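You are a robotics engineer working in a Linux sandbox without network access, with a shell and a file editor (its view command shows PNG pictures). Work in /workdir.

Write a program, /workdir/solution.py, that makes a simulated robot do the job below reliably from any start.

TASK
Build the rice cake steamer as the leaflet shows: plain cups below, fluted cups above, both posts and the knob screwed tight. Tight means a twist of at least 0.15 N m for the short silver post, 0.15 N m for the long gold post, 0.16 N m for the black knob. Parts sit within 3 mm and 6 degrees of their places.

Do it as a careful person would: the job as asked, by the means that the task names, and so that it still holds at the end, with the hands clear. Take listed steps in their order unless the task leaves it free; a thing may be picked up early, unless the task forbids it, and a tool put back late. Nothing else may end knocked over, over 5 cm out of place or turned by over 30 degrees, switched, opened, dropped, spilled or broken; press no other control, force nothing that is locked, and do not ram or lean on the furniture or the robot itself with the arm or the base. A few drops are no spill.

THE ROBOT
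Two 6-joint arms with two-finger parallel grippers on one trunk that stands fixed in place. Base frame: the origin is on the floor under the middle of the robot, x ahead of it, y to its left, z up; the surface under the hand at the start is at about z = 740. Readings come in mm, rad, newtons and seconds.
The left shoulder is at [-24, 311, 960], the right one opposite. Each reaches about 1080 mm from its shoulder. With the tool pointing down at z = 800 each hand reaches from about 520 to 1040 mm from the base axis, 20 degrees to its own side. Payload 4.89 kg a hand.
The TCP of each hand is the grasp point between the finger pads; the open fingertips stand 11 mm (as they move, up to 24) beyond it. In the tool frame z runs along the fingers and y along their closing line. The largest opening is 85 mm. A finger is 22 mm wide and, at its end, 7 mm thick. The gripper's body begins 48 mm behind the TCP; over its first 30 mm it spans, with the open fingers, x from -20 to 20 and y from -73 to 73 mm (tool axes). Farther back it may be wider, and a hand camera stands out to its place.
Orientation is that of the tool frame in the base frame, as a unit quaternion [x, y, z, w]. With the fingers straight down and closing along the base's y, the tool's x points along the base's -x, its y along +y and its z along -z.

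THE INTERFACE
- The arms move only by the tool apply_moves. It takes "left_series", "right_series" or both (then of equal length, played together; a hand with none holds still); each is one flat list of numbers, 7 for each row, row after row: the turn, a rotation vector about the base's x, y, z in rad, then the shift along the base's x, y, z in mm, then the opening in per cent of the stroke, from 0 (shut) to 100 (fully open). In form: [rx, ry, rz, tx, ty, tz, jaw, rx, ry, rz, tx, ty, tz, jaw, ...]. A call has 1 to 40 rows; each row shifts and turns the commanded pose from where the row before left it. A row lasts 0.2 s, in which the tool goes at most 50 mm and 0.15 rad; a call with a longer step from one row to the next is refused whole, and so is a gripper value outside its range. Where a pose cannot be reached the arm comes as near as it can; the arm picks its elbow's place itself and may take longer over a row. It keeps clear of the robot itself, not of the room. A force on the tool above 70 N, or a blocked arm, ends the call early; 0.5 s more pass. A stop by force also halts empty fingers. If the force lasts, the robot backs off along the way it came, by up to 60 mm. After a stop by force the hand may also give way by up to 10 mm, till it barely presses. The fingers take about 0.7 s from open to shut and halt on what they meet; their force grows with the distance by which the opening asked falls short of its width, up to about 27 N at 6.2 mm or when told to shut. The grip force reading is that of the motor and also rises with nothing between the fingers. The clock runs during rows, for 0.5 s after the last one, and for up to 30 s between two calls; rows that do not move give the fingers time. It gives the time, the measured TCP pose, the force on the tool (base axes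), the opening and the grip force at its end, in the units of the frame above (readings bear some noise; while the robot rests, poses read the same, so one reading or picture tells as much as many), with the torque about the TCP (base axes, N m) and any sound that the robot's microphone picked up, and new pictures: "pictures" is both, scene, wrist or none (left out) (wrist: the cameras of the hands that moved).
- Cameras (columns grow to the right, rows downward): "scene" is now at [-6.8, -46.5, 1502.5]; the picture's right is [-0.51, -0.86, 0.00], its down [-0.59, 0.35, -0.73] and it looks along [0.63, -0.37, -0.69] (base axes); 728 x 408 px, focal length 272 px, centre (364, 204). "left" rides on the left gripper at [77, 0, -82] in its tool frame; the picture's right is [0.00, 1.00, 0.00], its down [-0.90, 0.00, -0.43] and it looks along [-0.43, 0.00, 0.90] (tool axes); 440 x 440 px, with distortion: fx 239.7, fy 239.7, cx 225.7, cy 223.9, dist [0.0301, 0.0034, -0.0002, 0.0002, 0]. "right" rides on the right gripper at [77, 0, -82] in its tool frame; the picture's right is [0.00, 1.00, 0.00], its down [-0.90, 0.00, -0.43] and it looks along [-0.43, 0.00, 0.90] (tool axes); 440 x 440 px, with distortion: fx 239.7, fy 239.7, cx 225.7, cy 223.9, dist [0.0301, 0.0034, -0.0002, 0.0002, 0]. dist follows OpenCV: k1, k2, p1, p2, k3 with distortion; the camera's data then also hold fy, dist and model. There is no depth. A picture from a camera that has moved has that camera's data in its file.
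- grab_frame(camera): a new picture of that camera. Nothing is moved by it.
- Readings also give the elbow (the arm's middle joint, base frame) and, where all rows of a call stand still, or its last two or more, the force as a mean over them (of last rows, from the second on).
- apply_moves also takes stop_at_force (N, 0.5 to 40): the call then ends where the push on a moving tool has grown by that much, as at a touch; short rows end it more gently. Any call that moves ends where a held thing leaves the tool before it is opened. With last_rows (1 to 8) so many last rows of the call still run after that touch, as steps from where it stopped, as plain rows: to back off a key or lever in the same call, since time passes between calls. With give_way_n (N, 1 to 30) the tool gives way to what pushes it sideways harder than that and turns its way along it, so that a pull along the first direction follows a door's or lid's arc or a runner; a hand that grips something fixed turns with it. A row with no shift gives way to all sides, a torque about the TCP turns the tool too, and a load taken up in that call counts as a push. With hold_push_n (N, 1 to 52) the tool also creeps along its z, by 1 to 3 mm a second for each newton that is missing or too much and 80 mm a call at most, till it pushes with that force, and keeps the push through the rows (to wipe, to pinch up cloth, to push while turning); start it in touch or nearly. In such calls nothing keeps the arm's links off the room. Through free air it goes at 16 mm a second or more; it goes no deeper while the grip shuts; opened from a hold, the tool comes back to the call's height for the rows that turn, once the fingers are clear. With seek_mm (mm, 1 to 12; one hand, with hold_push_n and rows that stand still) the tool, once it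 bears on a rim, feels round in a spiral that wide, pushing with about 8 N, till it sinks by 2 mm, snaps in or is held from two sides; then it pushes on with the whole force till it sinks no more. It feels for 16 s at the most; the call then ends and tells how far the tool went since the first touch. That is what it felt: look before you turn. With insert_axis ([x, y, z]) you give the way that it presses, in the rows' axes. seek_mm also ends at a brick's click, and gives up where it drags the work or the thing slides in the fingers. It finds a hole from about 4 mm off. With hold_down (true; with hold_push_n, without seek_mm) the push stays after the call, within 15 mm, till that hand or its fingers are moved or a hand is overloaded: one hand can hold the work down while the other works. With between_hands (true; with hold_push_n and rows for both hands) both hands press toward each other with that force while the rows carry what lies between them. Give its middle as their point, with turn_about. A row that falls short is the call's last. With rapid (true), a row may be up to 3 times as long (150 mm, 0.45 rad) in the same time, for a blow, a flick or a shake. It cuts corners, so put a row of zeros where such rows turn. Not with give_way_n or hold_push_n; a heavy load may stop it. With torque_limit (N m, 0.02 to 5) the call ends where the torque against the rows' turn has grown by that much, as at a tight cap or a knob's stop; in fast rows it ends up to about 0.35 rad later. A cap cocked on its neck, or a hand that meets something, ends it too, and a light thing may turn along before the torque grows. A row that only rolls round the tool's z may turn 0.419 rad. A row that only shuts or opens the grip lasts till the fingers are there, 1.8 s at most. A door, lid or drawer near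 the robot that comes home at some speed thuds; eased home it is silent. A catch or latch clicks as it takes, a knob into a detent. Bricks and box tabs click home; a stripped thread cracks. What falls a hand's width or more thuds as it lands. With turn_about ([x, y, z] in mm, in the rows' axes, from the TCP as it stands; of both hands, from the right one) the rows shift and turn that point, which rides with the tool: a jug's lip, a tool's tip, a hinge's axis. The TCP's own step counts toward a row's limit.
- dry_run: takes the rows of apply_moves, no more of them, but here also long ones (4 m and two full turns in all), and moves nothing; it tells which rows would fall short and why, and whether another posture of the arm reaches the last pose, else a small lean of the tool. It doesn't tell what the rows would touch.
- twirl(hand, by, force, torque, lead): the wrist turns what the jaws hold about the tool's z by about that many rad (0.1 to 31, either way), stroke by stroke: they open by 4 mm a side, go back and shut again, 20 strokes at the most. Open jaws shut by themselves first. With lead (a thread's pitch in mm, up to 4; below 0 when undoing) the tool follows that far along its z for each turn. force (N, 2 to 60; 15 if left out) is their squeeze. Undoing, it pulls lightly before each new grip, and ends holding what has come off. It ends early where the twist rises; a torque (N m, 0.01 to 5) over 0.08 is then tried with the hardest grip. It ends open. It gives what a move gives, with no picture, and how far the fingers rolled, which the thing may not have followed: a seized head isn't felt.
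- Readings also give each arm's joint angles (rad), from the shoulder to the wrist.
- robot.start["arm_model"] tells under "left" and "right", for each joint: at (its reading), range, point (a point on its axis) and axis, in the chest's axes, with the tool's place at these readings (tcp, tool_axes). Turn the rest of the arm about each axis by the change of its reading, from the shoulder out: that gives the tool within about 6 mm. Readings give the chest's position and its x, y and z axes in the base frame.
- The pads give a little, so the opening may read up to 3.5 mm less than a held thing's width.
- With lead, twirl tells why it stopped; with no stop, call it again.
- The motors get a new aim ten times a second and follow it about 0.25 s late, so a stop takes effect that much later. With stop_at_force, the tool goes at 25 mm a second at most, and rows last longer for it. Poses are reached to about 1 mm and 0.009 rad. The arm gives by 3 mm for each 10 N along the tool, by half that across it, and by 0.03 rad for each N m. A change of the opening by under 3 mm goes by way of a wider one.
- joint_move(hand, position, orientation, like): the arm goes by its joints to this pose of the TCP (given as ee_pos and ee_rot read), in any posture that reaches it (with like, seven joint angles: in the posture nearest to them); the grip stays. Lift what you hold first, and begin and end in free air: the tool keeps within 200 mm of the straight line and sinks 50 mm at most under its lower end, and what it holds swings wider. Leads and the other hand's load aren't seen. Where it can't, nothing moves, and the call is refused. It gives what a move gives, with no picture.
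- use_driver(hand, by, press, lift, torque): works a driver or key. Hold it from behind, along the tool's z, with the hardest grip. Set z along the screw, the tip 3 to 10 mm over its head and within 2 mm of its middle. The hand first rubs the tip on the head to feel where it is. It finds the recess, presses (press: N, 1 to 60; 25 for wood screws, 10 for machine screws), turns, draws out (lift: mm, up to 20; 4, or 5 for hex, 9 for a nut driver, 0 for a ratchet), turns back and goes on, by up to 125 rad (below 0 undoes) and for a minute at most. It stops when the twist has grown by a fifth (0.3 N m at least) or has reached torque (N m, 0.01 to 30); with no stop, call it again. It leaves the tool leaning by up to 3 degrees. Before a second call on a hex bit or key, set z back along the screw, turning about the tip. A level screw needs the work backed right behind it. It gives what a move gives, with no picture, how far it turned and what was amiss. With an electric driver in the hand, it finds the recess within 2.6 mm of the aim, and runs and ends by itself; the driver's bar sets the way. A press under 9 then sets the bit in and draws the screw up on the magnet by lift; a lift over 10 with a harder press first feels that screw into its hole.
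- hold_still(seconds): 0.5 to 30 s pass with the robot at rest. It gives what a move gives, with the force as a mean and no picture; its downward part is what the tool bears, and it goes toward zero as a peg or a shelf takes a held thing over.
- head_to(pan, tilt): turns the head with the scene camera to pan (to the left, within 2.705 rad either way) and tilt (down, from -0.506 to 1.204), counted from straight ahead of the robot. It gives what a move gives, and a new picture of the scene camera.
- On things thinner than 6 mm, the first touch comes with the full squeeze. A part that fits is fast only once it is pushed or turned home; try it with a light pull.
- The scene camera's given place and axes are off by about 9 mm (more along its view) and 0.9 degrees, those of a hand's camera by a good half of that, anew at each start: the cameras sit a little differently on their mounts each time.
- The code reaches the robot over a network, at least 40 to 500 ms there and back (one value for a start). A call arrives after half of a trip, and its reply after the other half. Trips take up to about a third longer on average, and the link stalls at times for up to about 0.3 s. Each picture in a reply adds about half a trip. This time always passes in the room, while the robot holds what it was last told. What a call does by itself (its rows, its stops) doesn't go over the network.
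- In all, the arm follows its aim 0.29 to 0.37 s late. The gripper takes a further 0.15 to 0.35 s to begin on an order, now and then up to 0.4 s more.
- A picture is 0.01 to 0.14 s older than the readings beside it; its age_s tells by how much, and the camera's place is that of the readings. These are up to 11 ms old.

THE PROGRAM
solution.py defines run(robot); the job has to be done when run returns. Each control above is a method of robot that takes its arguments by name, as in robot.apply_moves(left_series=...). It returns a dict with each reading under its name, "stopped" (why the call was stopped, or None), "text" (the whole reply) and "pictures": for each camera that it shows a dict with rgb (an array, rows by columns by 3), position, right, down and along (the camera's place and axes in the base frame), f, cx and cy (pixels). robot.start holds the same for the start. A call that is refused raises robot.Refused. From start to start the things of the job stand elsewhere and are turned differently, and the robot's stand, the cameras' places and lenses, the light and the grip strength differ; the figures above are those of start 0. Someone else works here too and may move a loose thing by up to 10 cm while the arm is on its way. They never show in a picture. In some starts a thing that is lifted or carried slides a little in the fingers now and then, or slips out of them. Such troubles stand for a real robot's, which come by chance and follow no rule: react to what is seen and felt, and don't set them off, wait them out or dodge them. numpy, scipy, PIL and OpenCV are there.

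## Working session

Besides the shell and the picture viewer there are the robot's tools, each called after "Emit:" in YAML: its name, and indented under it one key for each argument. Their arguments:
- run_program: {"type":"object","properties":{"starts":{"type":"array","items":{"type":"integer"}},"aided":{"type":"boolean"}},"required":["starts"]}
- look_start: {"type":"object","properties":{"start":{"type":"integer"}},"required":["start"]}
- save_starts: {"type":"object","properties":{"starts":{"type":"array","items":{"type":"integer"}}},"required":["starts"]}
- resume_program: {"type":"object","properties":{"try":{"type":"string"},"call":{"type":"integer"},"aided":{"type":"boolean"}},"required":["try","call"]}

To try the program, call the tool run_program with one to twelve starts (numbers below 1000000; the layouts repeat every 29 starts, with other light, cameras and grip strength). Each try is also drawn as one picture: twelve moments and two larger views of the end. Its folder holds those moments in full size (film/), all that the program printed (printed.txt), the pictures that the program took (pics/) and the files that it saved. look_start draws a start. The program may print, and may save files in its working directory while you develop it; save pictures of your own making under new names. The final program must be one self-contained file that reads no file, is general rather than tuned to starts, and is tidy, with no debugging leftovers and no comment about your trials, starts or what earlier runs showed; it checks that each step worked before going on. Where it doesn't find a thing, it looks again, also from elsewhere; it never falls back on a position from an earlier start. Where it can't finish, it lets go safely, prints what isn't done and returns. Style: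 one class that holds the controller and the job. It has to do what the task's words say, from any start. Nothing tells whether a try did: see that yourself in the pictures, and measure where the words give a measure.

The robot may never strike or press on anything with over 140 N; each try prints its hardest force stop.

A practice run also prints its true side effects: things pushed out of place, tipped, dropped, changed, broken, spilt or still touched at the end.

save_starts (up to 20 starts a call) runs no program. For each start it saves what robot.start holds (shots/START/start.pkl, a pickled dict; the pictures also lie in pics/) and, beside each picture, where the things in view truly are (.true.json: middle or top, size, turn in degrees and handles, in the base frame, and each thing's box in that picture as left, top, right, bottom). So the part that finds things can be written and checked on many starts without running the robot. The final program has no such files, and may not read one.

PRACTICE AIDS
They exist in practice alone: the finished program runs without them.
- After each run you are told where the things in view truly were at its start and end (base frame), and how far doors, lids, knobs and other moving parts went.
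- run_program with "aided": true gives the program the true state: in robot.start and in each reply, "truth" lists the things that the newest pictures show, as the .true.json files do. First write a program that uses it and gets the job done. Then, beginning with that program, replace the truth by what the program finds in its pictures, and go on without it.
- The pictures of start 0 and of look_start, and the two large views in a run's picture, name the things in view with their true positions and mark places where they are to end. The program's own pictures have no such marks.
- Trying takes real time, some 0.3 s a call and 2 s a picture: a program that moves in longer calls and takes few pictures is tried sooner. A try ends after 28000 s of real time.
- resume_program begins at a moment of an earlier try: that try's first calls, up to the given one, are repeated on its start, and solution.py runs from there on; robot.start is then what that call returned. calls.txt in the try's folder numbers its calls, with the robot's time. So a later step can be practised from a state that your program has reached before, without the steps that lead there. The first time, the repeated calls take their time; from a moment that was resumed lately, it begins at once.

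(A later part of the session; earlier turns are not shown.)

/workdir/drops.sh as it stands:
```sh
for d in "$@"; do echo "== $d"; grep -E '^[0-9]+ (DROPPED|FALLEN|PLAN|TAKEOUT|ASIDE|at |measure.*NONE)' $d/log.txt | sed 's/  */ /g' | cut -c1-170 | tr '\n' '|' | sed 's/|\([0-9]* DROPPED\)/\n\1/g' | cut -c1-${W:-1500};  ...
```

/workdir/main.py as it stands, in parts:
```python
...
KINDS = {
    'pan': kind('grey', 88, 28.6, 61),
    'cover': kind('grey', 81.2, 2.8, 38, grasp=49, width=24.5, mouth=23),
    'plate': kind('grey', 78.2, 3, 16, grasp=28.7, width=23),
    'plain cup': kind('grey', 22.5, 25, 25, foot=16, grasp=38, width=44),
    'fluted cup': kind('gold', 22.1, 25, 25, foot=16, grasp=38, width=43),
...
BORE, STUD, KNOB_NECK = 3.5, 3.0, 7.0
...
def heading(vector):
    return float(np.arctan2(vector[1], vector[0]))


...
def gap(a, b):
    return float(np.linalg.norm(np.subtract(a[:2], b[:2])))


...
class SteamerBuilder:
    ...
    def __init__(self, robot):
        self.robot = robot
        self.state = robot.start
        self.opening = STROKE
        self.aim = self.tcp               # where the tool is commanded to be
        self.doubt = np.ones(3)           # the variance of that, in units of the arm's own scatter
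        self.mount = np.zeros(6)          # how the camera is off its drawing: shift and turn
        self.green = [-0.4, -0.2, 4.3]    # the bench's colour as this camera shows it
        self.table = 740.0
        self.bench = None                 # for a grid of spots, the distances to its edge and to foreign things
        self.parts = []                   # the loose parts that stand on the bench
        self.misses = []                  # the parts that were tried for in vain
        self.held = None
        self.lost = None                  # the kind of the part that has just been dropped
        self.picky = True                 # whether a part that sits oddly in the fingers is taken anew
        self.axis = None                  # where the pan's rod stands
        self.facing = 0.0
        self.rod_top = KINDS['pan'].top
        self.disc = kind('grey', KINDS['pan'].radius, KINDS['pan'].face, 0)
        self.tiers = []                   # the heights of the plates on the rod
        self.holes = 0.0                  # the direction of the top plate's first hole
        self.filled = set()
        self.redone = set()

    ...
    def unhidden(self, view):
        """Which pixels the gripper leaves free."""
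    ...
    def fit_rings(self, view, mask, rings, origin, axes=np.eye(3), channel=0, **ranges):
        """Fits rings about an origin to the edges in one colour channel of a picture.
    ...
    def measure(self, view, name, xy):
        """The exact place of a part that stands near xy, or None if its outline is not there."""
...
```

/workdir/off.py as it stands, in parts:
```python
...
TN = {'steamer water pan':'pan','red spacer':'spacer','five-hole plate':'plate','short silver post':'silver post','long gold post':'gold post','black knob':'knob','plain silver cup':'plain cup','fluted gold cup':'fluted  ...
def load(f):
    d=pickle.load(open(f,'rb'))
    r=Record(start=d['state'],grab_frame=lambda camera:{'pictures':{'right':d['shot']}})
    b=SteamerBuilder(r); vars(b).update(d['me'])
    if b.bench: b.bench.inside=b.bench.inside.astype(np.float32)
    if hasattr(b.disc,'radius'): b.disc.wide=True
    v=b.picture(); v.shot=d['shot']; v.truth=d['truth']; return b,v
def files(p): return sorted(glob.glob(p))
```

```bash
cd /workdir; cat off.py tfall.py mont.py; ls runs | tail -22; W=2500 bash drops.sh runs/024*
```

```text
import pickle,glob,copy,sys,numpy as np,cv2
import main as m
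from main import *
np.set_printoptions(precision=2,suppress=True,linewidth=190)
TN = {'steamer water pan':'pan','red spacer':'spacer','five-hole plate':'plate','short silver post':'silver post','long gold post':'gold post','black knob':'knob','plain silver cup':'plain cup','fluted gold cup':'fluted cup','cone drip cover':'cover'}
def load(f):
    d=pickle.load(open(f,'rb'))
    r=Record(start=d['state'],grab_frame=lambda camera:{'pictures':{'right':d['shot']}})
    b=SteamerBuilder(r); vars(b).update(d['me'])
    if b.bench: b.bench.inside=b.bench.inside.astype(np.float32)
    if hasattr(b.disc,'radius'): b.disc.wide=True
    v=b.picture(); v.shot=d['shot']; v.truth=d['truth']; return b,v
def files(p): return sorted(glob.glob(p))
from off import *
import time
def bench(run):
    fs=files(run+'/v00*look_at.pkl')[:6]; b=load(files(run+'/v*pick.pkl')[0])[0]; b.axis=None; b.bench=None
    b.chart([load(f)[1] for f in fs]); return b.bench
def close(run,n,name,xy):
    b,v=load(files(f'{run}/v{n:04d}*')[0]); b.bench=bench(run); xy=np.array(xy,float)
    b.parts=[p for p in b.parts if gap(p.xy,xy)>25]
    best={}
    for way,d,g,s in b.fallen_likeness([v],name,xy,KINDS[name].radius+55,0.7):
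        s=s*(np.linalg.norm(g-xy,axis=-1)<25)
        if s.max()>best.get(way,(0,))[0]: best[way]=(round(float(s.max()),2),round(np.degrees(d)),g.reshape(-1,2)[s.argmax()].round(1))
    print(run[5:],n,name,best)
def far(run,n,name,xy):
    fs=[f for f in files(run+'/v*look_at.pkl') if int(f.split('/v')[1][:4])<=n][-6:]
    b=load(fs[-1])[0]; b.bench=bench(run); vs=[load(f)[1] for f in fs]; t=time.time()
    b.parts=b.detect(vs,FIELD_CENTRE,FIELD_HALF,LOOSE); b.misses=[Record(name=name,xy=np.array(xy,float))]
    r=b.detect_fallen(vs,name,FIELD_CENTRE,FIELD_HALF,2.0); print('far',run[5:],n,name,vars(r),'want',xy,round(time.time()-t,1))
if __name__=='__main__':
    A,B,C='runs/022_start12','runs/022_start8','runs/023_start21'
    close(C,195,'plain cup',[276,-668]); close(A,51,'plain cup',[342,-662]); close(A,113,'fluted cup',[425,-640]); close(A,206,'plain cup',[342,-659])
    close(B,263,'spacer',[688,-403]); close(B,214,'fluted cup',[437,-619]); close(B,127,'knob',[512,-474]); close(B,179,'plain cup',[553,-394])
    close(A,113,'fluted cup',[500,-560]); close(A,51,'plain cup',[372,-700])
    far(C,193,'plain cup',[276,-668]); far(A,49,'plain cup',[342,-662]); far(A,111,'fluted cup',[425,-640]); far(B,191,'plain cup',[553,-394]); far(B,226,'fluted cup',[437,-619]); far(B,261,'spacer',[688,-403]); far(B,125,'knob',[512,-474]); far(B,49,'plain cup',[0,0])
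import sys,cv2,numpy as np,pickle,glob
def load(f):
    if f.endswith('.pkl'):
        r=pickle.load(open(f,'rb')); return cv2.cvtColor((r.get('shot') or list(r['pictures'].values())[0])['rgb'],cv2.COLOR_RGB2BGR)
    return cv2.imread(f)
out,cols,scale,flip=sys.argv[1],int(sys.argv[2]),float(sys.argv[3]),int(sys.argv[4])
ims=[]
for f in sys.argv[5:]:
    im=load(f)
    if flip: im=im[::-1,::-1]
    im=cv2.resize(im,None,fx=scale,fy=scale,interpolation=cv2.INTER_CUBIC if scale>1 else cv2.INTER_AREA)
    cv2.putText(im,f.split('/')[-1][:28],(3,14),0,0.5,(0,255,255),1)
    ims.append(im)
H=max(i.shape[0] for i in ims);W=max(i.shape[1] for i in ims)
ims=[cv2.copyMakeBorder(i,0,H-i.shape[0],0,W-i.shape[1],0) for i in ims]
while len(ims)%cols: ims.append(ims[0]*0)
cv2.imwrite(out,np.vstack([np.hstack(ims[i:i+cols]) for i in range(0,len(ims),cols)]))
021_start5
021_start6
021_start7
021_start9
022_start12
022_start8
023_start14
023_start15
023_start16
023_start17
023_start18
023_start21
023_start22
023_start23
023_start24
023_start25
024_start11
024_start2
024_start21
024_start26
024_start27
024_start28
== runs/024_start11
63 DROPPED silver post row 4/12 at [ 669. -407. 828.] R 150.36 now [(672, -418, 771, 0)]
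150 DROPPED plain cup row 2/15 at [ 442. -482. 818.] R 249.88 now [(439, -479, 753, 0)]|224 FALLEN plate heaped 0.96 0.00 [ 864. -374.] true [863.0, -374.0, 748.0] 0|226 FALLEN plate heaped 0.99 0.00 [ 863.1 -373.5] true [863.0, -374.0, 748.0] 0|226 PLAN 0.00 0.00 7.96|230 ASIDE plate 0.00|234 at [ 796. -200.]
246 DROPPED plate row 10/18 at [ 739. -375. 906.] R 189.87 now [(741, -447, 773, 19)]|261 FALLEN plate heaped 0.79 0.00 [ 738. -452.] true [741.0, -447.0, 773.0] 19|263 FALLEN plate heaped 0.94 0.00 [ 735.7 -455.7] true [741.0, -447.0, 773.0] 19|263 PLAN 0.52 0.00 -2.68|268 ASIDE plate 0.00|272 at [ 796. -200.]|293 measure gold post [ 770.4 -474.7] NONE None|301 measure gold post [ 776.4 -490.7] NONE [785.0, -519.0, 751.0]|305 measure gold post [ 774.4 -492.7] NONE [785.0, -519.0, 751.0]|321 measure gold post [ 782. -516.] NONE [785.0, -519.0, 751.0]|335 measure gold post [ 784. -520.] NONE [785.0, -519.0, 751.0]|339 measure gold post [ 786. -520.] NONE [785.0, -519.0, 751.0]|353 FALLEN gold post lying 0.66 288.00 [ 780. -504.] true [785.0, -519.0, 751.0] 90|355 FALLEN gold post lying 0.84 289.80 [ 781.2 -506.3] true [785.0, -519.0, 751.0] 90|355 PLAN -1.23 0.00 -21.77|362 measure gold post [ 940. -200.] NONE [785.0, -519.0, 751.0]|376 FALLEN gold post lying 0.65 288.00 [ 782. -504.] true [785.0, -519.0, 751.0] 90|378 FALLEN gold post lying 0.84 289.80 [ 781.1 -506.3] true [785.0, -519.0, 751.0] 90|378 PLAN -1.23 0.00 -21.77|395 FALLEN gold post lying 0.66 288.00 [ 782. -506.] true [785.0, -519.0, 751.0] 90|397 FALLEN gold post lying 0.84 289.80 [ 781.1 -506.2] true [785.0, -519.0, 751.0] 90|397 PLAN -1.23 0.00 -21.77|

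== runs/024_start2
49 DROPPED plate row 9/15 at [ 812. -417. 872.] R 125.30 now [(813, -448, 773, 17)]|64 FALLEN plate heaped 0.85 0.00 [ 806. -460.] true [813.0, -448.0, 773.0] 17|66 FALLEN plate heaped 0.73 0.00 [ 807.9 -456.7] true [813.0, -448.0, 773.0] 17|66 PLAN 1.05 0.00 -10.70
143 DROPPED plain cup row 8/16 at [ 625. -610. 873.] R 161.69 now [(649, -546, 758, 74)]|181 ASIDE plain cup -0.00|185 at [ 780. -324.]|206 ASIDE plain cup 0.00|210 at [ 676. -400.]|214 measure plain cup [ 662. -400.] NONE [667.0, -401.0, 758.0]|221 measure plain cup [ 648.8 -543. ] NONE [649.0, -546.0, 758.0]|244 ASIDE plain cup -0.00|248 at [ 572. -572.]|269 ASIDE plain cup -0.00|273 at [ 860. -312.]|293 ASIDE plain cup 0.00|297 at [ 776. -324.]
309 DROPPED plain cup row 2/13 at [ 775. -320. 820.] R 214.39 now [(778, -302, 753, 0), (667, -401, 758, 74), (649, -546, 758, 74)]|

== runs/024_start21
51 DROPPED plate row 8/17 at [ 838. -237. 850.] R 230.89 now []|66 FALLEN plate heaped 0.86 0.00 [ 830. -342.] true [831.0, -343.0, 775.0] 1|68 FALLEN plate heaped 0.65 0.00 [ 829.8 -344.3] true [831.0, -343.0, 775.0] 1|68 PLAN 1.05 0.00 7.66|73 ASIDE plate 0.00|77 at [ 864. -168.]
172 DROPPED plain cup row 7/16 at [ 586. -465. 847.] R 191.75 now [(644, -463, 753, 0)]
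217 DROPPED plain cup row 4/11 at [ 644. -463. 904.] R 132.97 now [(637, -472, 753, 0)]|242 measure plain cup [ 262. -898.] NONE [637.0, -472.0, 753.0]|246 measure plain cup [ 302. -726.] NONE [637.0, -472.0, 753.0]
288 DROPPED plate row 4/13 at [ 943. -333. 872.] R 210.21 now [(933, -342, 748, 0)]|303 FALLEN plate heaped 0.98 0.00 [ 932. -342.] true [933.0, -342.0, 748.0] 0|305 FALLEN plate heaped 0.98 0.00 [ 932.5 -341.5] true [933.0, -342.0, 748.0] 0|305 PLAN 0.00 0.00 7.97|309 ASIDE plate 0.00|313 at [ 808. -172.]|349 ASIDE gold post 0.00|353 at [ 644. -388.]
498 DROPPED knob row 9/15 at [ 771. -367. 953.] R 92.13 now []|515 FALLEN knob lying 0.31 288.00 [ 322. -730.] true [679.0, 493.0, 12.0] 0|527 FALLEN knob lying 0.29 288.00 [ 322. -732.] true [679.0, 493.0, 12.0] 0|539 FALLEN knob lying 0.31 288.00 [ 322. -730.] true [679.0, 493.0, 12.0] 0|551 FALLEN knob lying 0.30 288.00 [ 322. -730.] true [679.0, 493.0, 12.0] 0|

== runs/024_start26
52 DROPPED plate row 3/15 at [ 850. -157. 810.] R 319.37 now [(848, -171, 748, 0)]|67 FALLEN plate heaped 0.98 0.00 [ 848. -172.] true [848.0, -171.0, 748.0] 0|69 FALLEN plate heaped 0.99 0.00 [ 848.5 -170.8] true [848.0, -171.0, 748.0] 0|69 PLAN -0.00 0.00 7.97|73 ASIDE plate 0.00|77 at [ 796. -304.]|81 measure plate [ 796. -304.] NONE [795.0, -304.0, 763.0]
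149 DROPPED plain cup row 8/19 at [ 519. -531. 865.] R 271.17 now [(497, -504, 753, 0), (162, -39, 64, 75), (474, -579, 753, 0)]|161 measure plain cup [ 474.2 -579.1] NONE [427.0, -532.0, 753.0]
202 DROPPED plain cup row 7/14 at [ 667. -409. 905.] R 130.17 now [(162, -39, 64, 75)]|243 measure plain cup [ 260. -902.] NONE [752.0, -512.0, 774.0]|259 FALLEN plain cup lying 0.52 60.00 [ 812. -242.] true [782.0, -417.0, 775.0] 0|261 FALLEN plain cup lying 0.59 58.80 [ 823.4 -239.7] true [782.0, -417.0, 775.0] 0|261 PLAN 1.03 0.00 6.74|267 measure plain cup [ 268. -890.] NONE [752.0, -512.0, 774.0]|281 FALLEN plain cup lying 0.48 12.00 [ 760. -250.] true [782.0, -418.0, 775.0] 0|283 FALLEN plain cup lying 0.58 54.60 [ 820.4 -238.6] true [782.0, -418.0, 775.0] 0|283 PLAN 0.95 0.00 6.76|289 measure plain cup [ 268. -888.] NONE [752.0, -512.0, 774.0]|303 FALLEN plain cup upturned 0.54 0.00 [ 842. -314.] true [782.0, -418.0, 775.0] 0|305 FALLEN plain cup lying 0.57 348.60 [ 855.5 -316.6] true [782.0, -418.0, 775.0] 0|305 PLAN -0.20 0.00 7.00|311 measure plain cup [ 266. -894.] NONE [752.0, -512.0, 774.0]|315 measure plain cup [ 260. -902.] NONE [752.0, -512.0, 774.0]|319 measure plain cup [ 300. -728.] NONE [752.0, -512.0, 774.0]|333 FALLEN plain cup lying 0.49 108.00 [ 722. -248.] true [782.0, -418.0, 775.0] 0|335 FALLEN plain cup upturned 0.58 0.00 [ 721.5 -257.6] true [782.0, -418.0, 775.0] 0|335 PLAN -0.52 0.61 13.61|

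== runs/024_start27
51 DROPPED plate row 6/14 at [ 820. -253. 846.] R 220.60 now [(815, -305, 767, 12)]|66 FALLEN plate heaped 0.76 0.00 [ 812. -304.] true [815.0, -305.0, 767.0] 12|68 FALLEN plate heaped 0.77 0.00 [ 809. -302.1] true [815.0, -305.0, 767.0] 12|68 PLAN -0.00 0.00 7.99|73 ASIDE plate 0.00|77 at [ 860. -136.]
220 DROPPED plate row 4/13 at [ 933. -347. 882.] R 202.37 now [(927, -352, 748, 0)]|235 FALLEN plate heaped 0.97 0.00 [ 926. -354.] true [927.0, -352.0, 748.0] 0|237 FALLEN plate heaped 0.99 0.00 [ 927.2 -352.1] true [927.0, -352.0, 748.0] 0|237 PLAN -0.00 0.00 7.96|241 ASIDE plate 0.00|245 at [ 860. -136.]
317 DROPPED fluted cup row 5/19 at [ 463. -618. 821.] R 343.78 now [(476, -561, 753, 0), (506, -597, 753, 0)]
390 DROPPED fluted cup row 5/14 at [ 654. -378. 935.] R 150.34 now [(655, -378, 753, 0)]|

== runs/024_start28
33 DROPPED spacer row 5/11 at [ 775. -387. 849.] R 113.73 now [(768, -400, 749, 90)]|40 measure spacer [ 765.5 -402.5] NONE [768.0, -400.0, 749.0]|44 measure spacer [ 765.5 -398.5] NONE [768.0, -400.0, 749.0]|58 FALLEN spacer lying 0.56 324.00 [ 768. -398.] true [768.0, -400.0, 749.0] 90|60 FALLEN spacer lying 0.83 134.40 [ 766.7 -398.6] true [768.0, -400.0, 749.0] 90|60 PLAN -0.80 0.61 -8.77|77 FALLEN spacer lying 0.56 144.00 [ 766. -396.] true [768.0, -400.0, 749.0] 90|79 FALLEN spacer lying 0.82 319.20 [ 769.6 -401.5] true [768.0, -400.0, 749.0] 90|79 PLAN -0.71 0.00 -17.48|96 FALLEN spacer lying 0.54 144.00 [ 764. -396.] true [768.0, -400.0, 749.0] 90|98 FALLEN spacer lying 0.82 134.40 [ 766.9 -398.7] true [768.0, -400.0, 749.0] 90|98 PLAN -0.80 0.61 -8.83|115 FALLEN spacer lying 0.56 144.00 [ 764. -396.] true [768.0, -400.0, 749.0] 90|117 FALLEN spacer lying 0.84 319.20 [ 769.7 -401.5] true [768.0, -400.0, 749.0] 90|117 PLAN -0.71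 0.00 -17.45|
```

```bash
cd /workdir; python3 mont.py /tmp/m.png 3 1.2 1 runs/024_start11/v0263*pkl runs/024_start2/v0066*pkl runs/024_start21/v0068*pkl runs/024_start27/v0068*pkl runs/024_start28/v0060*pkl runs/024_start11/v0355*pkl
```

```text
(no output)
```

View /tmp/m.png

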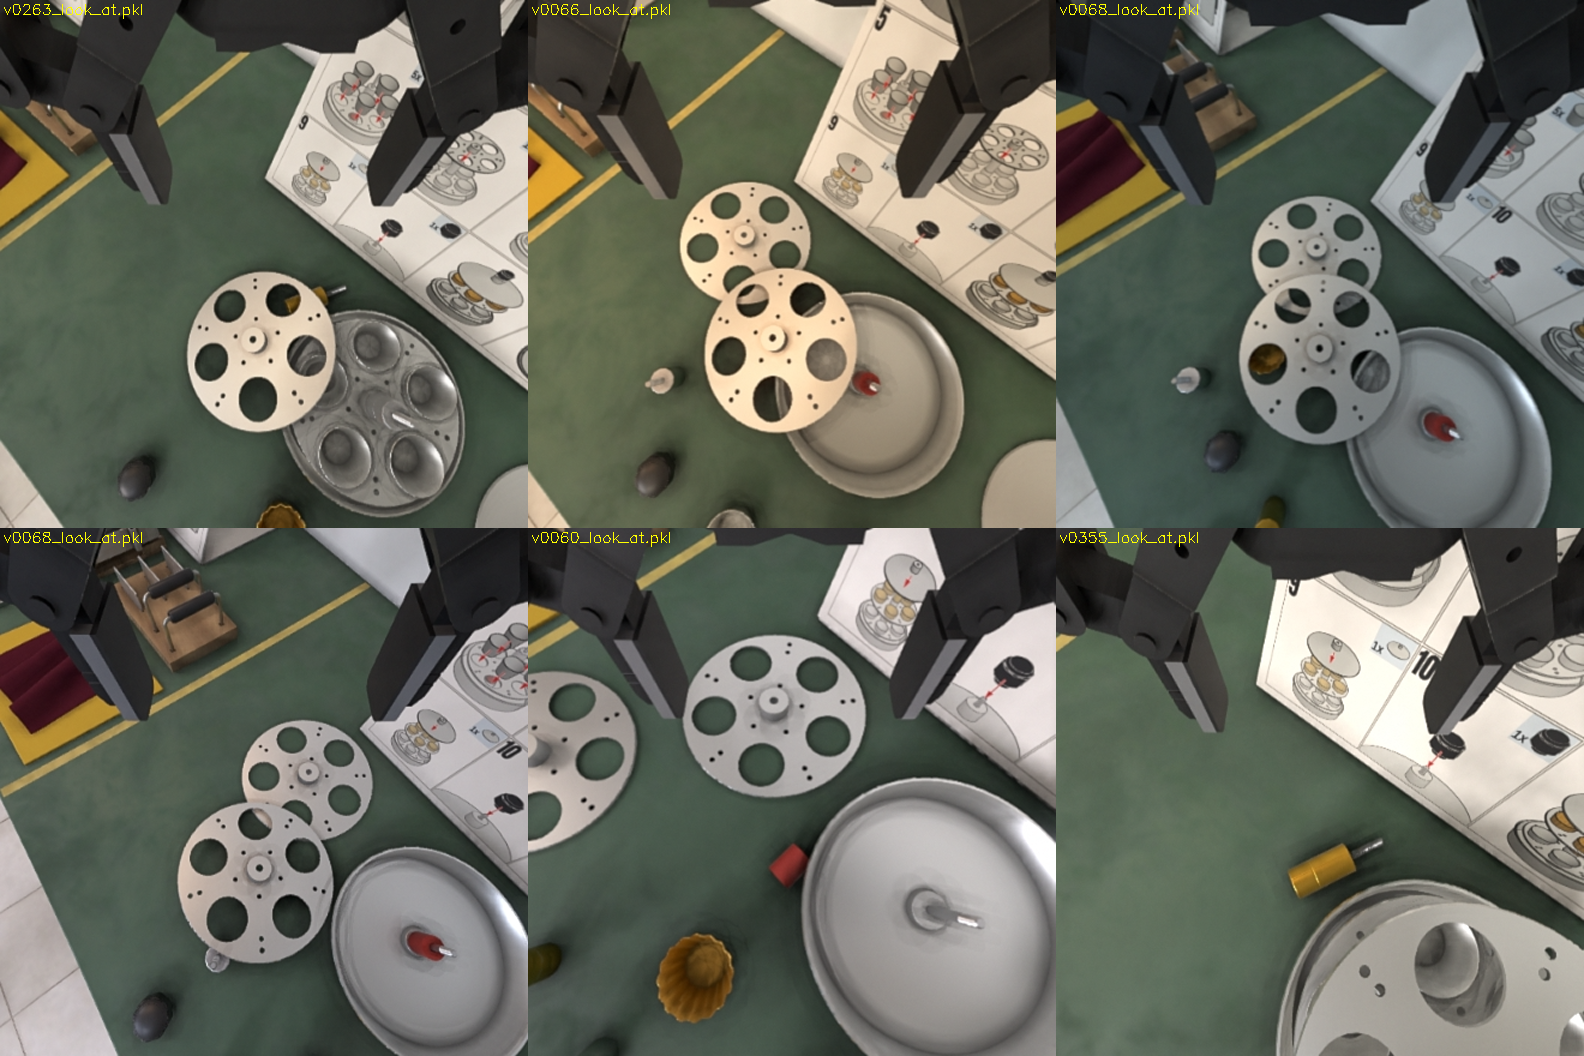

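```bash
cd /workdir; cat > theap.py <<'E'
from off import *
import time
cases=[('024_start11',263,(735.7,-455.7)),('024_start2',66,(807.9,-456.7)),('024_start21',68,(829.8,-344.3)),('024_start27',68,(809,-302.1)),('024_start11',226,(863.1,-373.5)),('024_start26',69,(848.5,-170.8)),('024_start27',237,(927.2,-352.1))]
for run,n,xy in cases:
    b,v=load(files(f'runs/{run}/v{n:04d}*')[0]); shape=KINDS['plate']; mask=b.unhidden(v); xy=np.array(xy)
    t=min([t for t in v.truth if TN.get(t['name'])=='plate'],key=lambda t:gap(t['centre'],xy))
    t0=time.time()
    rim=b.fit_rings(v,mask,[(shape.radius,shape.face,1)],np.append(xy,b.table+15),x=6,y=6,z=18)
    hub=b.fit_rings(v,mask,[(BORE,shape.top,-1)],rim.origin,x=12,y=12)
    d=hub.origin-rim.origin
    print(run,n,'true',t['centre'],t['tilt'],'rim',rim.origin-[0,0,b.table],round(rim.support,2),'hub',hub.origin[:2],round(hub.support,2),'off',np.linalg.norm(d).round(1),np.degrees(heading(d)).round(),'to pan',np.degrees(heading(b.axis-xy)).round(),'measure',b.measure(v,'plate',xy),round(time.time()-t0,2))
E
python3 theap.py; grep -n "^  #6[5-9] \|^  #7[0-2] " runs/024_start2/log.txt | cut -c1-260
```

```text
024_start11 263 true [741.0, -447.0, 773.0] 19 rim [ 739.84 -455.84   10.8 ] 0.6 hub [ 739.57 -459.06] 0.65 off 3.2 -95.0 to pan -119.0 measure None 0.23
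024_start2 66 true [813.0, -448.0, 773.0] 17 rim [ 812.43 -455.01   12.13] 0.61 hub [ 809.09 -459.27] 0.32 off 5.4 -128.0 to pan -117.0 measure [ 807.19 -456.39] 0.16
024_start21 68 true [831.0, -343.0, 775.0] 1 rim [ 830.83 -343.59   28.15] 1.0 hub [ 831.34 -343.04] 1.0 off 0.8 47.0 to pan -115.0 measure [ 833.25 -343.43] 0.14
024_start27 68 true [815.0, -305.0, 767.0] 12 rim [ 809.46 -302.32   16.72] 0.64 hub [ 818.55 -301.7 ] 0.22 off 9.1 4.0 to pan -102.0 measure None 0.22
024_start11 226 true [863.0, -374.0, 748.0] 0 rim [ 862.65 -373.64    0.99] 1.0 hub [ 862.63 -373.76] 1.0 off 0.1 -100.0 to pan -135.0 measure [ 862.74 -373.68] 0.14
024_start26 69 true [848.0, -171.0, 748.0] 0 rim [ 848.01 -171.11    0.72] 1.0 hub [ 848.11 -171.08] 1.0 off 0.1 17.0 to pan -102.0 measure [ 848.15 -171.08] 0.2
024_start27 237 true [927.0, -352.0, 748.0] 0 rim [ 926.65 -352.32    0.42] 1.0 hub [ 926.82 -352.31] 1.0 off 0.2 4.0 to pan -143.0 measure [ 926.82 -352.32] 0.18
57:  #65 t=137.8 move<travel rows=9  p=[868.4, -463.2, 980.6] F=[-0.2, -0.1, -0.6] Tz=0.02 w=85.1 g=0.2 q7=-0.152 
60:  #67 t=143.5 move<travel rows=17  p=[807.2, -456.3, 819.3] F=[-0.1, 0.8, 0.4] Tz=0.0 w=53.3 g=0.1 q7=-1.281 
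61:  #68 t=146.6 shift<stand_up rows=18 {'stop_at_force': 4} p=[808.6, -455.8, 792.2] F=[0.2, 1.2, 1.8] Tz=0.01 w=53.3 g=0.6 q7=-1.279 ["stopped in row 12 (right hand): the force on the tool changed by as much as was asked; the commanded pose now lies on the r
62:  #69 t=147.9 shift<stand_up rows=2  p=[808.1, -456.5, 796.9] F=[-0.1, 0.9, -0.7] Tz=-0.03 w=53.1 g=0.2 q7=-1.281 
63:  #70 t=150.3 grip<stand_up rows=1  p=[808.1, -456.3, 797.6] F=[-0.8, -0.6, -0.1] Tz=0.0 w=0.1 g=10.1 q7=-1.281 
64:  #71 t=151.9 grip<stand_up rows=1  p=[808.1, -456.3, 796.7] F=[-0.6, 0.1, 0.4] Tz=-0.01 w=53.2 g=0.0 q7=-1.281 
65:  #72 t=157.4 move<travel rows=23  p=[804.6, -559.1, 938.1] F=[0.6, 0.6, -1.2] Tz=0.01 w=53.2 g=0.1 q7=0.244 
```

```bash
cd /workdir; python3 show.py runs/024_start21 | tr '|' '\n' | sed -n '/plate row 4/,/knob row/p' | cut -c1-200; sed -n '/^  #33[0-9] /,/^  #35[0-2] /p' runs/024_start21/log.txt | cut -c1-300 | head -50; tail -8 runs/024_start26/log.txt | cut -c1-260; cat runs/024_start26/printed.txt
```

```text
 288 DROPPED plate row 4/13 at [ 943. -333.  872.] R 210.21 now [(933, -342, 748, 0)] 
 289 WITHDRAW 
 303 FALLEN plate heaped 0.98 0.00 [ 932. -342.] true [933.0, -342.0, 748.0] 0 
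 305 FALLEN plate heaped 0.98 0.00 [ 932.5 -341.5] true [933.0, -342.0, 748.0] 0 
 305 PLAN 0.00 0.00 7.97 
 309 ASIDE plate 0.00 
 313 at [ 808. -172.] 
 326 lower plate 0.00 
 339 fit check_hold 0.57 d 3.04 grow 0.00 gold post tilt 4.63 true 0.22 
 341 lower gold post 15.40 
 #343 seek [1.4, 3.0, -0.6] 
 #345 seek [-3.9, -4.3, -0.5] 
 #347 seek [-0.3, -0.2, -0.5] 
 347 WITHDRAW 
 349 ASIDE gold post 0.00 
 353 at [ 644. -388.] 
 362 fit find_stack 1.00 d 4.88 grow 0.29 err [-0.5 -0.1] 
 364 lower gold post -0.20 
 398 TIGHT gold post 25.59 z -2.22 [3, 2, 10, 11, 11, 15, 11, 18, 16, 20, 19, 16, 26] 
 409 holes -5.78 0.02 
 454 fit check_hold 0.73 d 3.95 grow 0.00 fluted cup tilt 3.28 true 0.75 
 486 lower cover -0.00 
 #496 t=1033.7 move<travel rows=14  p=[80q7=0.271 ['heard: thud, thud'] 
 #497 t=1035.9 move<travel rows=0 {'seconq7=0.271 ['heard: thud'] 
 498 DROPPED knob row 9/15 at [ 771. -367.  953.] R 92.13 now [] 
  #331 t=655.8 move<travel rows=11  p=[691.9, -313.6, 858.0] F=[0.0, 0.3, -0.1] Tz=0.01 w=37.3 g=0.1 q7=0.489 
332 fit measure 0.92 d 1.50 grow -0.04
332 measure gold post [ 692. -314.] err [0.2 0.1]
  #333 t=657.9 move<pick rows=3  p=[691.8, -315.8, 841.0] F=[-0.6, -0.9, 0.8] Tz=0.02 w=37.3 g=0.0 q7=0.487 
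  #334 t=662.1 shift<pick rows=17 {'stop_at_force': 5} p=[691.9, -313.9, 780.3] F=[0.3, 0.3, 0.7] Tz=-0.04 w=37.3 g=0.1 q7=0.49 
335 fit measure 0.93 d 0.91 grow -0.05
335 measure gold post [ 693.2 -314.9] err [ 1.  -0.3]
  #336 t=664.1 grip<pick rows=1  p=[691.9, -313.8, 780.3] F=[1.0, -0.3, 0.4] Tz=-0.03 w=22.2 g=22.7 q7=0.49 
  #337 t=665.5 shift<pick rows=3  p=[692.4, -314.0, 792.4] F=[0.0, -0.3, -1.5] Tz=0.0 w=22.2 g=22.9 q7=0.49 
  #338 t=669.0 move<travel rows=13  p=[810.9, -483.1, 995.6] F=[0.6, -0.4, -0.2] Tz=0.01 w=21.5 g=22.8 q7=0.271 
339 fit check_hold 0.57 d 3.04 grow 0.00 gold post tilt 4.63 true 0.22
339 fit find_stack 1.00 d 0.39 grow 0.18 err [-0.   0.7]
  #340 t=671.9 move<hold_over rows=7  p=[773.3, -459.6, 897.7] F=[0.4, 1.2, 5.6] Tz=0.0 w=21.5 g=22.6 q7=0.29 
  #341 t=673.1 shift<lower rows=12 {'stop_at_force': 3} p=[773.3, -459.6, 897.7] F=[-0.3, -0.4, 0.1] Tz=0.03 w=21.5 g=22.8 q7=0.29 ["stopped in row 2 (right hand): the force on the tool changed by as much as was asked; the commanded pose now lies on the row's lin"]
341 lower gold post 15.40
  #342 t=674.9 put_on_rod<persist rows=5 {'hold_push_n': 6} p=[773.1, -459.5, 897.7] F=[2.8, -0.7, 5.4] Tz=0.0 w=21.5 g=22.7 q7=0.291 
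  #343 t=691.9 put_on_rod<persist rows=3 {'hold_push_n': 7, 'seek_mm': 3} p=[774.8, -456.7, 896.9] F=[-3.2, 1.6, 8.3] Tz=0.01 w=21.5 g=23.1 q7=0.309 ['the right tool went since the first touch: [1.4, 3.0, -0.6]']
  #344 t=693.8 put_on_rod<persist rows=5 {'hold_push_n': 6} p=[775.5, -457.1, 897.0] F=[-2.7, 1.6, 6.5] Tz=-0.04 w=21.5 g=23.2 q7=0.3 
  #345 t=710.8 put_on_rod<persist rows=3 {'hold_push_n': 7, 'seek_mm': 5} p=[771.4, -461.2, 896.8] F=[2.9, -3.3, 7.3] Tz=0.02 w=21.5 g=22.8 q7=0.295 ['the right tool went since the first touch: [-3.9, -4.3, -0.5]']
  #346 t=712.6 put_on_rod<persist rows=5 {'hold_push_n': 6} p=[770.8, -460.7, 896.7] F=[1.4, -1.9, 5.0] Tz=-0.01 w=21.5 g=22.6 q7=0.295 
  #347 t=729.6 put_on_rod<persist rows=3 {'hold_push_n': 7, 'seek_mm': 4} p=[770.5, -460.9, 896.2] F=[2.6, 2.7, 6.1] Tz=-0.04 w=21.5 g=22.1 q7=0.3 ['the right tool went since the first touch: [-0.3, -0.2, -0.5]']
347 WITHDRAW
  #349 t=731.3 shift<withdraw rows=3  p=[770.0, -460.6, 904.1] F=[-0.8, 0.0, -0.1] Tz=-0.01 w=21.5 g=22.8 q7=0.291 
349 ASIDE gold post 0.00
  #350 t=734.7 move<travel rows=12  p=[641.5, -389.1, 796.6] F=[-0.5, 0.0, -0.4] Tz=0.04 w=21.5 g=23.0 q7=-0.23 
  #337 t=767.5 shift<stand_up rows=18 {'stop_at_force': 4} p=[709.7, -251.2, 770.2] F=[0.3, 0.0, -0.4] Tz=0.02 w=60.0 g=0.1 q7=0.618 
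  #338 t=769.2 grip<stand_up rows=1  p=[709.7, -251.2, 770.2] F=[0.2, 0.1, 0.1] Tz=0.0 w=31.6 g=37.4 q7=0.618 
  #339 t=770.7 grip<stand_up rows=1  p=[709.7, -251.2, 770.2] F=[0.0, -0.1, -0.6] Tz=0.01 w=60.1 g=0.0 q7=0.618 
339 WITHDRAW
  #341 t=774.4 shift<withdraw rows=12  p=[709.1, -251.2, 852.4] F=[0.2, 0.0, 0.3] Tz=-0.05 w=60.1 g=0.0 q7=0.618 
  #342 t=776.0 shift<build rows=4  p=[709.1, -251.3, 912.3] F=[0.0, 0.1, -0.2] Tz=0.01 w=85.3 g=0.1 q7=0.618 
  #343 t=778.9 move<travel rows=10  p=[819.7, -492.8, 941.6] F=[0.2, 0.1, 0.8] Tz=0.01 w=85.3 g=0.1 q7=0.265 
344 fit find_stack 1.00 d 0.74 grow 0.19 err [-0.3  0.1]
Setback: the plate slipped out of the fingers.
Setback: the plain cup slipped out of the fingers.
Setback: the plain cup slipped out of the fingers.
Given up: no plain cup could be picked up. Not done: plain cup, plate, gold post, fluted cup, cover, knob.
```

```bash
cd /workdir; for d in runs/01[4-9]* runs/02[0-3]*; do if [ -f $d/printed.txt ] && grep -q "Setback" $d/printed.txt; then echo "$d: $(grep Setback $d/printed.txt | sed 's/Setback: the //; s/ out of the fingers//; s/ in the fingers//' | tr '\n' ' ' | cut -c1-200)"; fi; done; ls -d runs/018* runs/021* runs/023* | wc -l; for d in runs/018* runs/021* runs/023*; do grep -H -E "^  #.*(thud|left the|leaves|fell|slipped)" $d/log.txt | cut -c1-330; done
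```

```text
runs/016_start1: Setback: no spacer could be picked up. 
runs/016_start3: Setback: no plain cup could be picked up. 
runs/016_start4: plate slipped. Setback: no plate could be picked up. 
runs/016_start9: cup does not go into its hole. plate slipped. 
runs/018_start1: plain cup does not go into its hole. 
runs/018_start10: fluted cup does not go into its hole. 
runs/021_start20: fluted cup has shifted. 
runs/021_start5: fluted cup slipped. 
runs/021_start6: plain cup has shifted. fluted cup has shifted. fluted cup has shifted. fluted cup has shifted. 
runs/021_start9: plate slipped. cover does not go down on the rod. cover does not go down on the rod. cover does not go down on the rod. 
runs/023_start14: fluted cup has shifted. 
runs/023_start16: fluted cup has shifted. 
runs/023_start21: plain cup slipped. Setback: a move fell short. Setback: a move fell short. Setback: a move fell short. Setback: a move fell short. Setback: a move fell short. Setback: a move fell short. 
runs/023_start22: plain cup has shifted. fluted cup has shifted. 
20
runs/021_start5/log.txt:  #323 t=620.8 move<travel rows=14  p=[817.3, -498.1, 996.8] F=[-0.4, 0.2, 0.6] Tz=-0.01 w=0.0 g=24.9 q7=0.264 ['heard: thud', 'stopped in row 14 (right hand): the held thing left the tool; the commanded pose is now the measured one']
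runs/021_start9/log.txt:  #59 t=126.4 move<travel rows=16  p=[762.2, -434.5, 900.1] F=[0.1, -0.3, -0.3] Tz=0.02 w=0.0 g=32.6 q7=0.394 ['stopped in row 13 (right hand): the held thing left the tool; the commanded pose is now the measured one']
runs/023_start21/log.txt:  #139 t=296.1 move<travel rows=18  p=[589.2, -542.0, 920.1] F=[-2.5, 0.8, -0.2] Tz=0.02 w=0.0 g=13.4 q7=0.063 ['heard: thud', 'stopped in row 11 (right hand): the held thing left the tool; the commanded pose is now the measured one']
```

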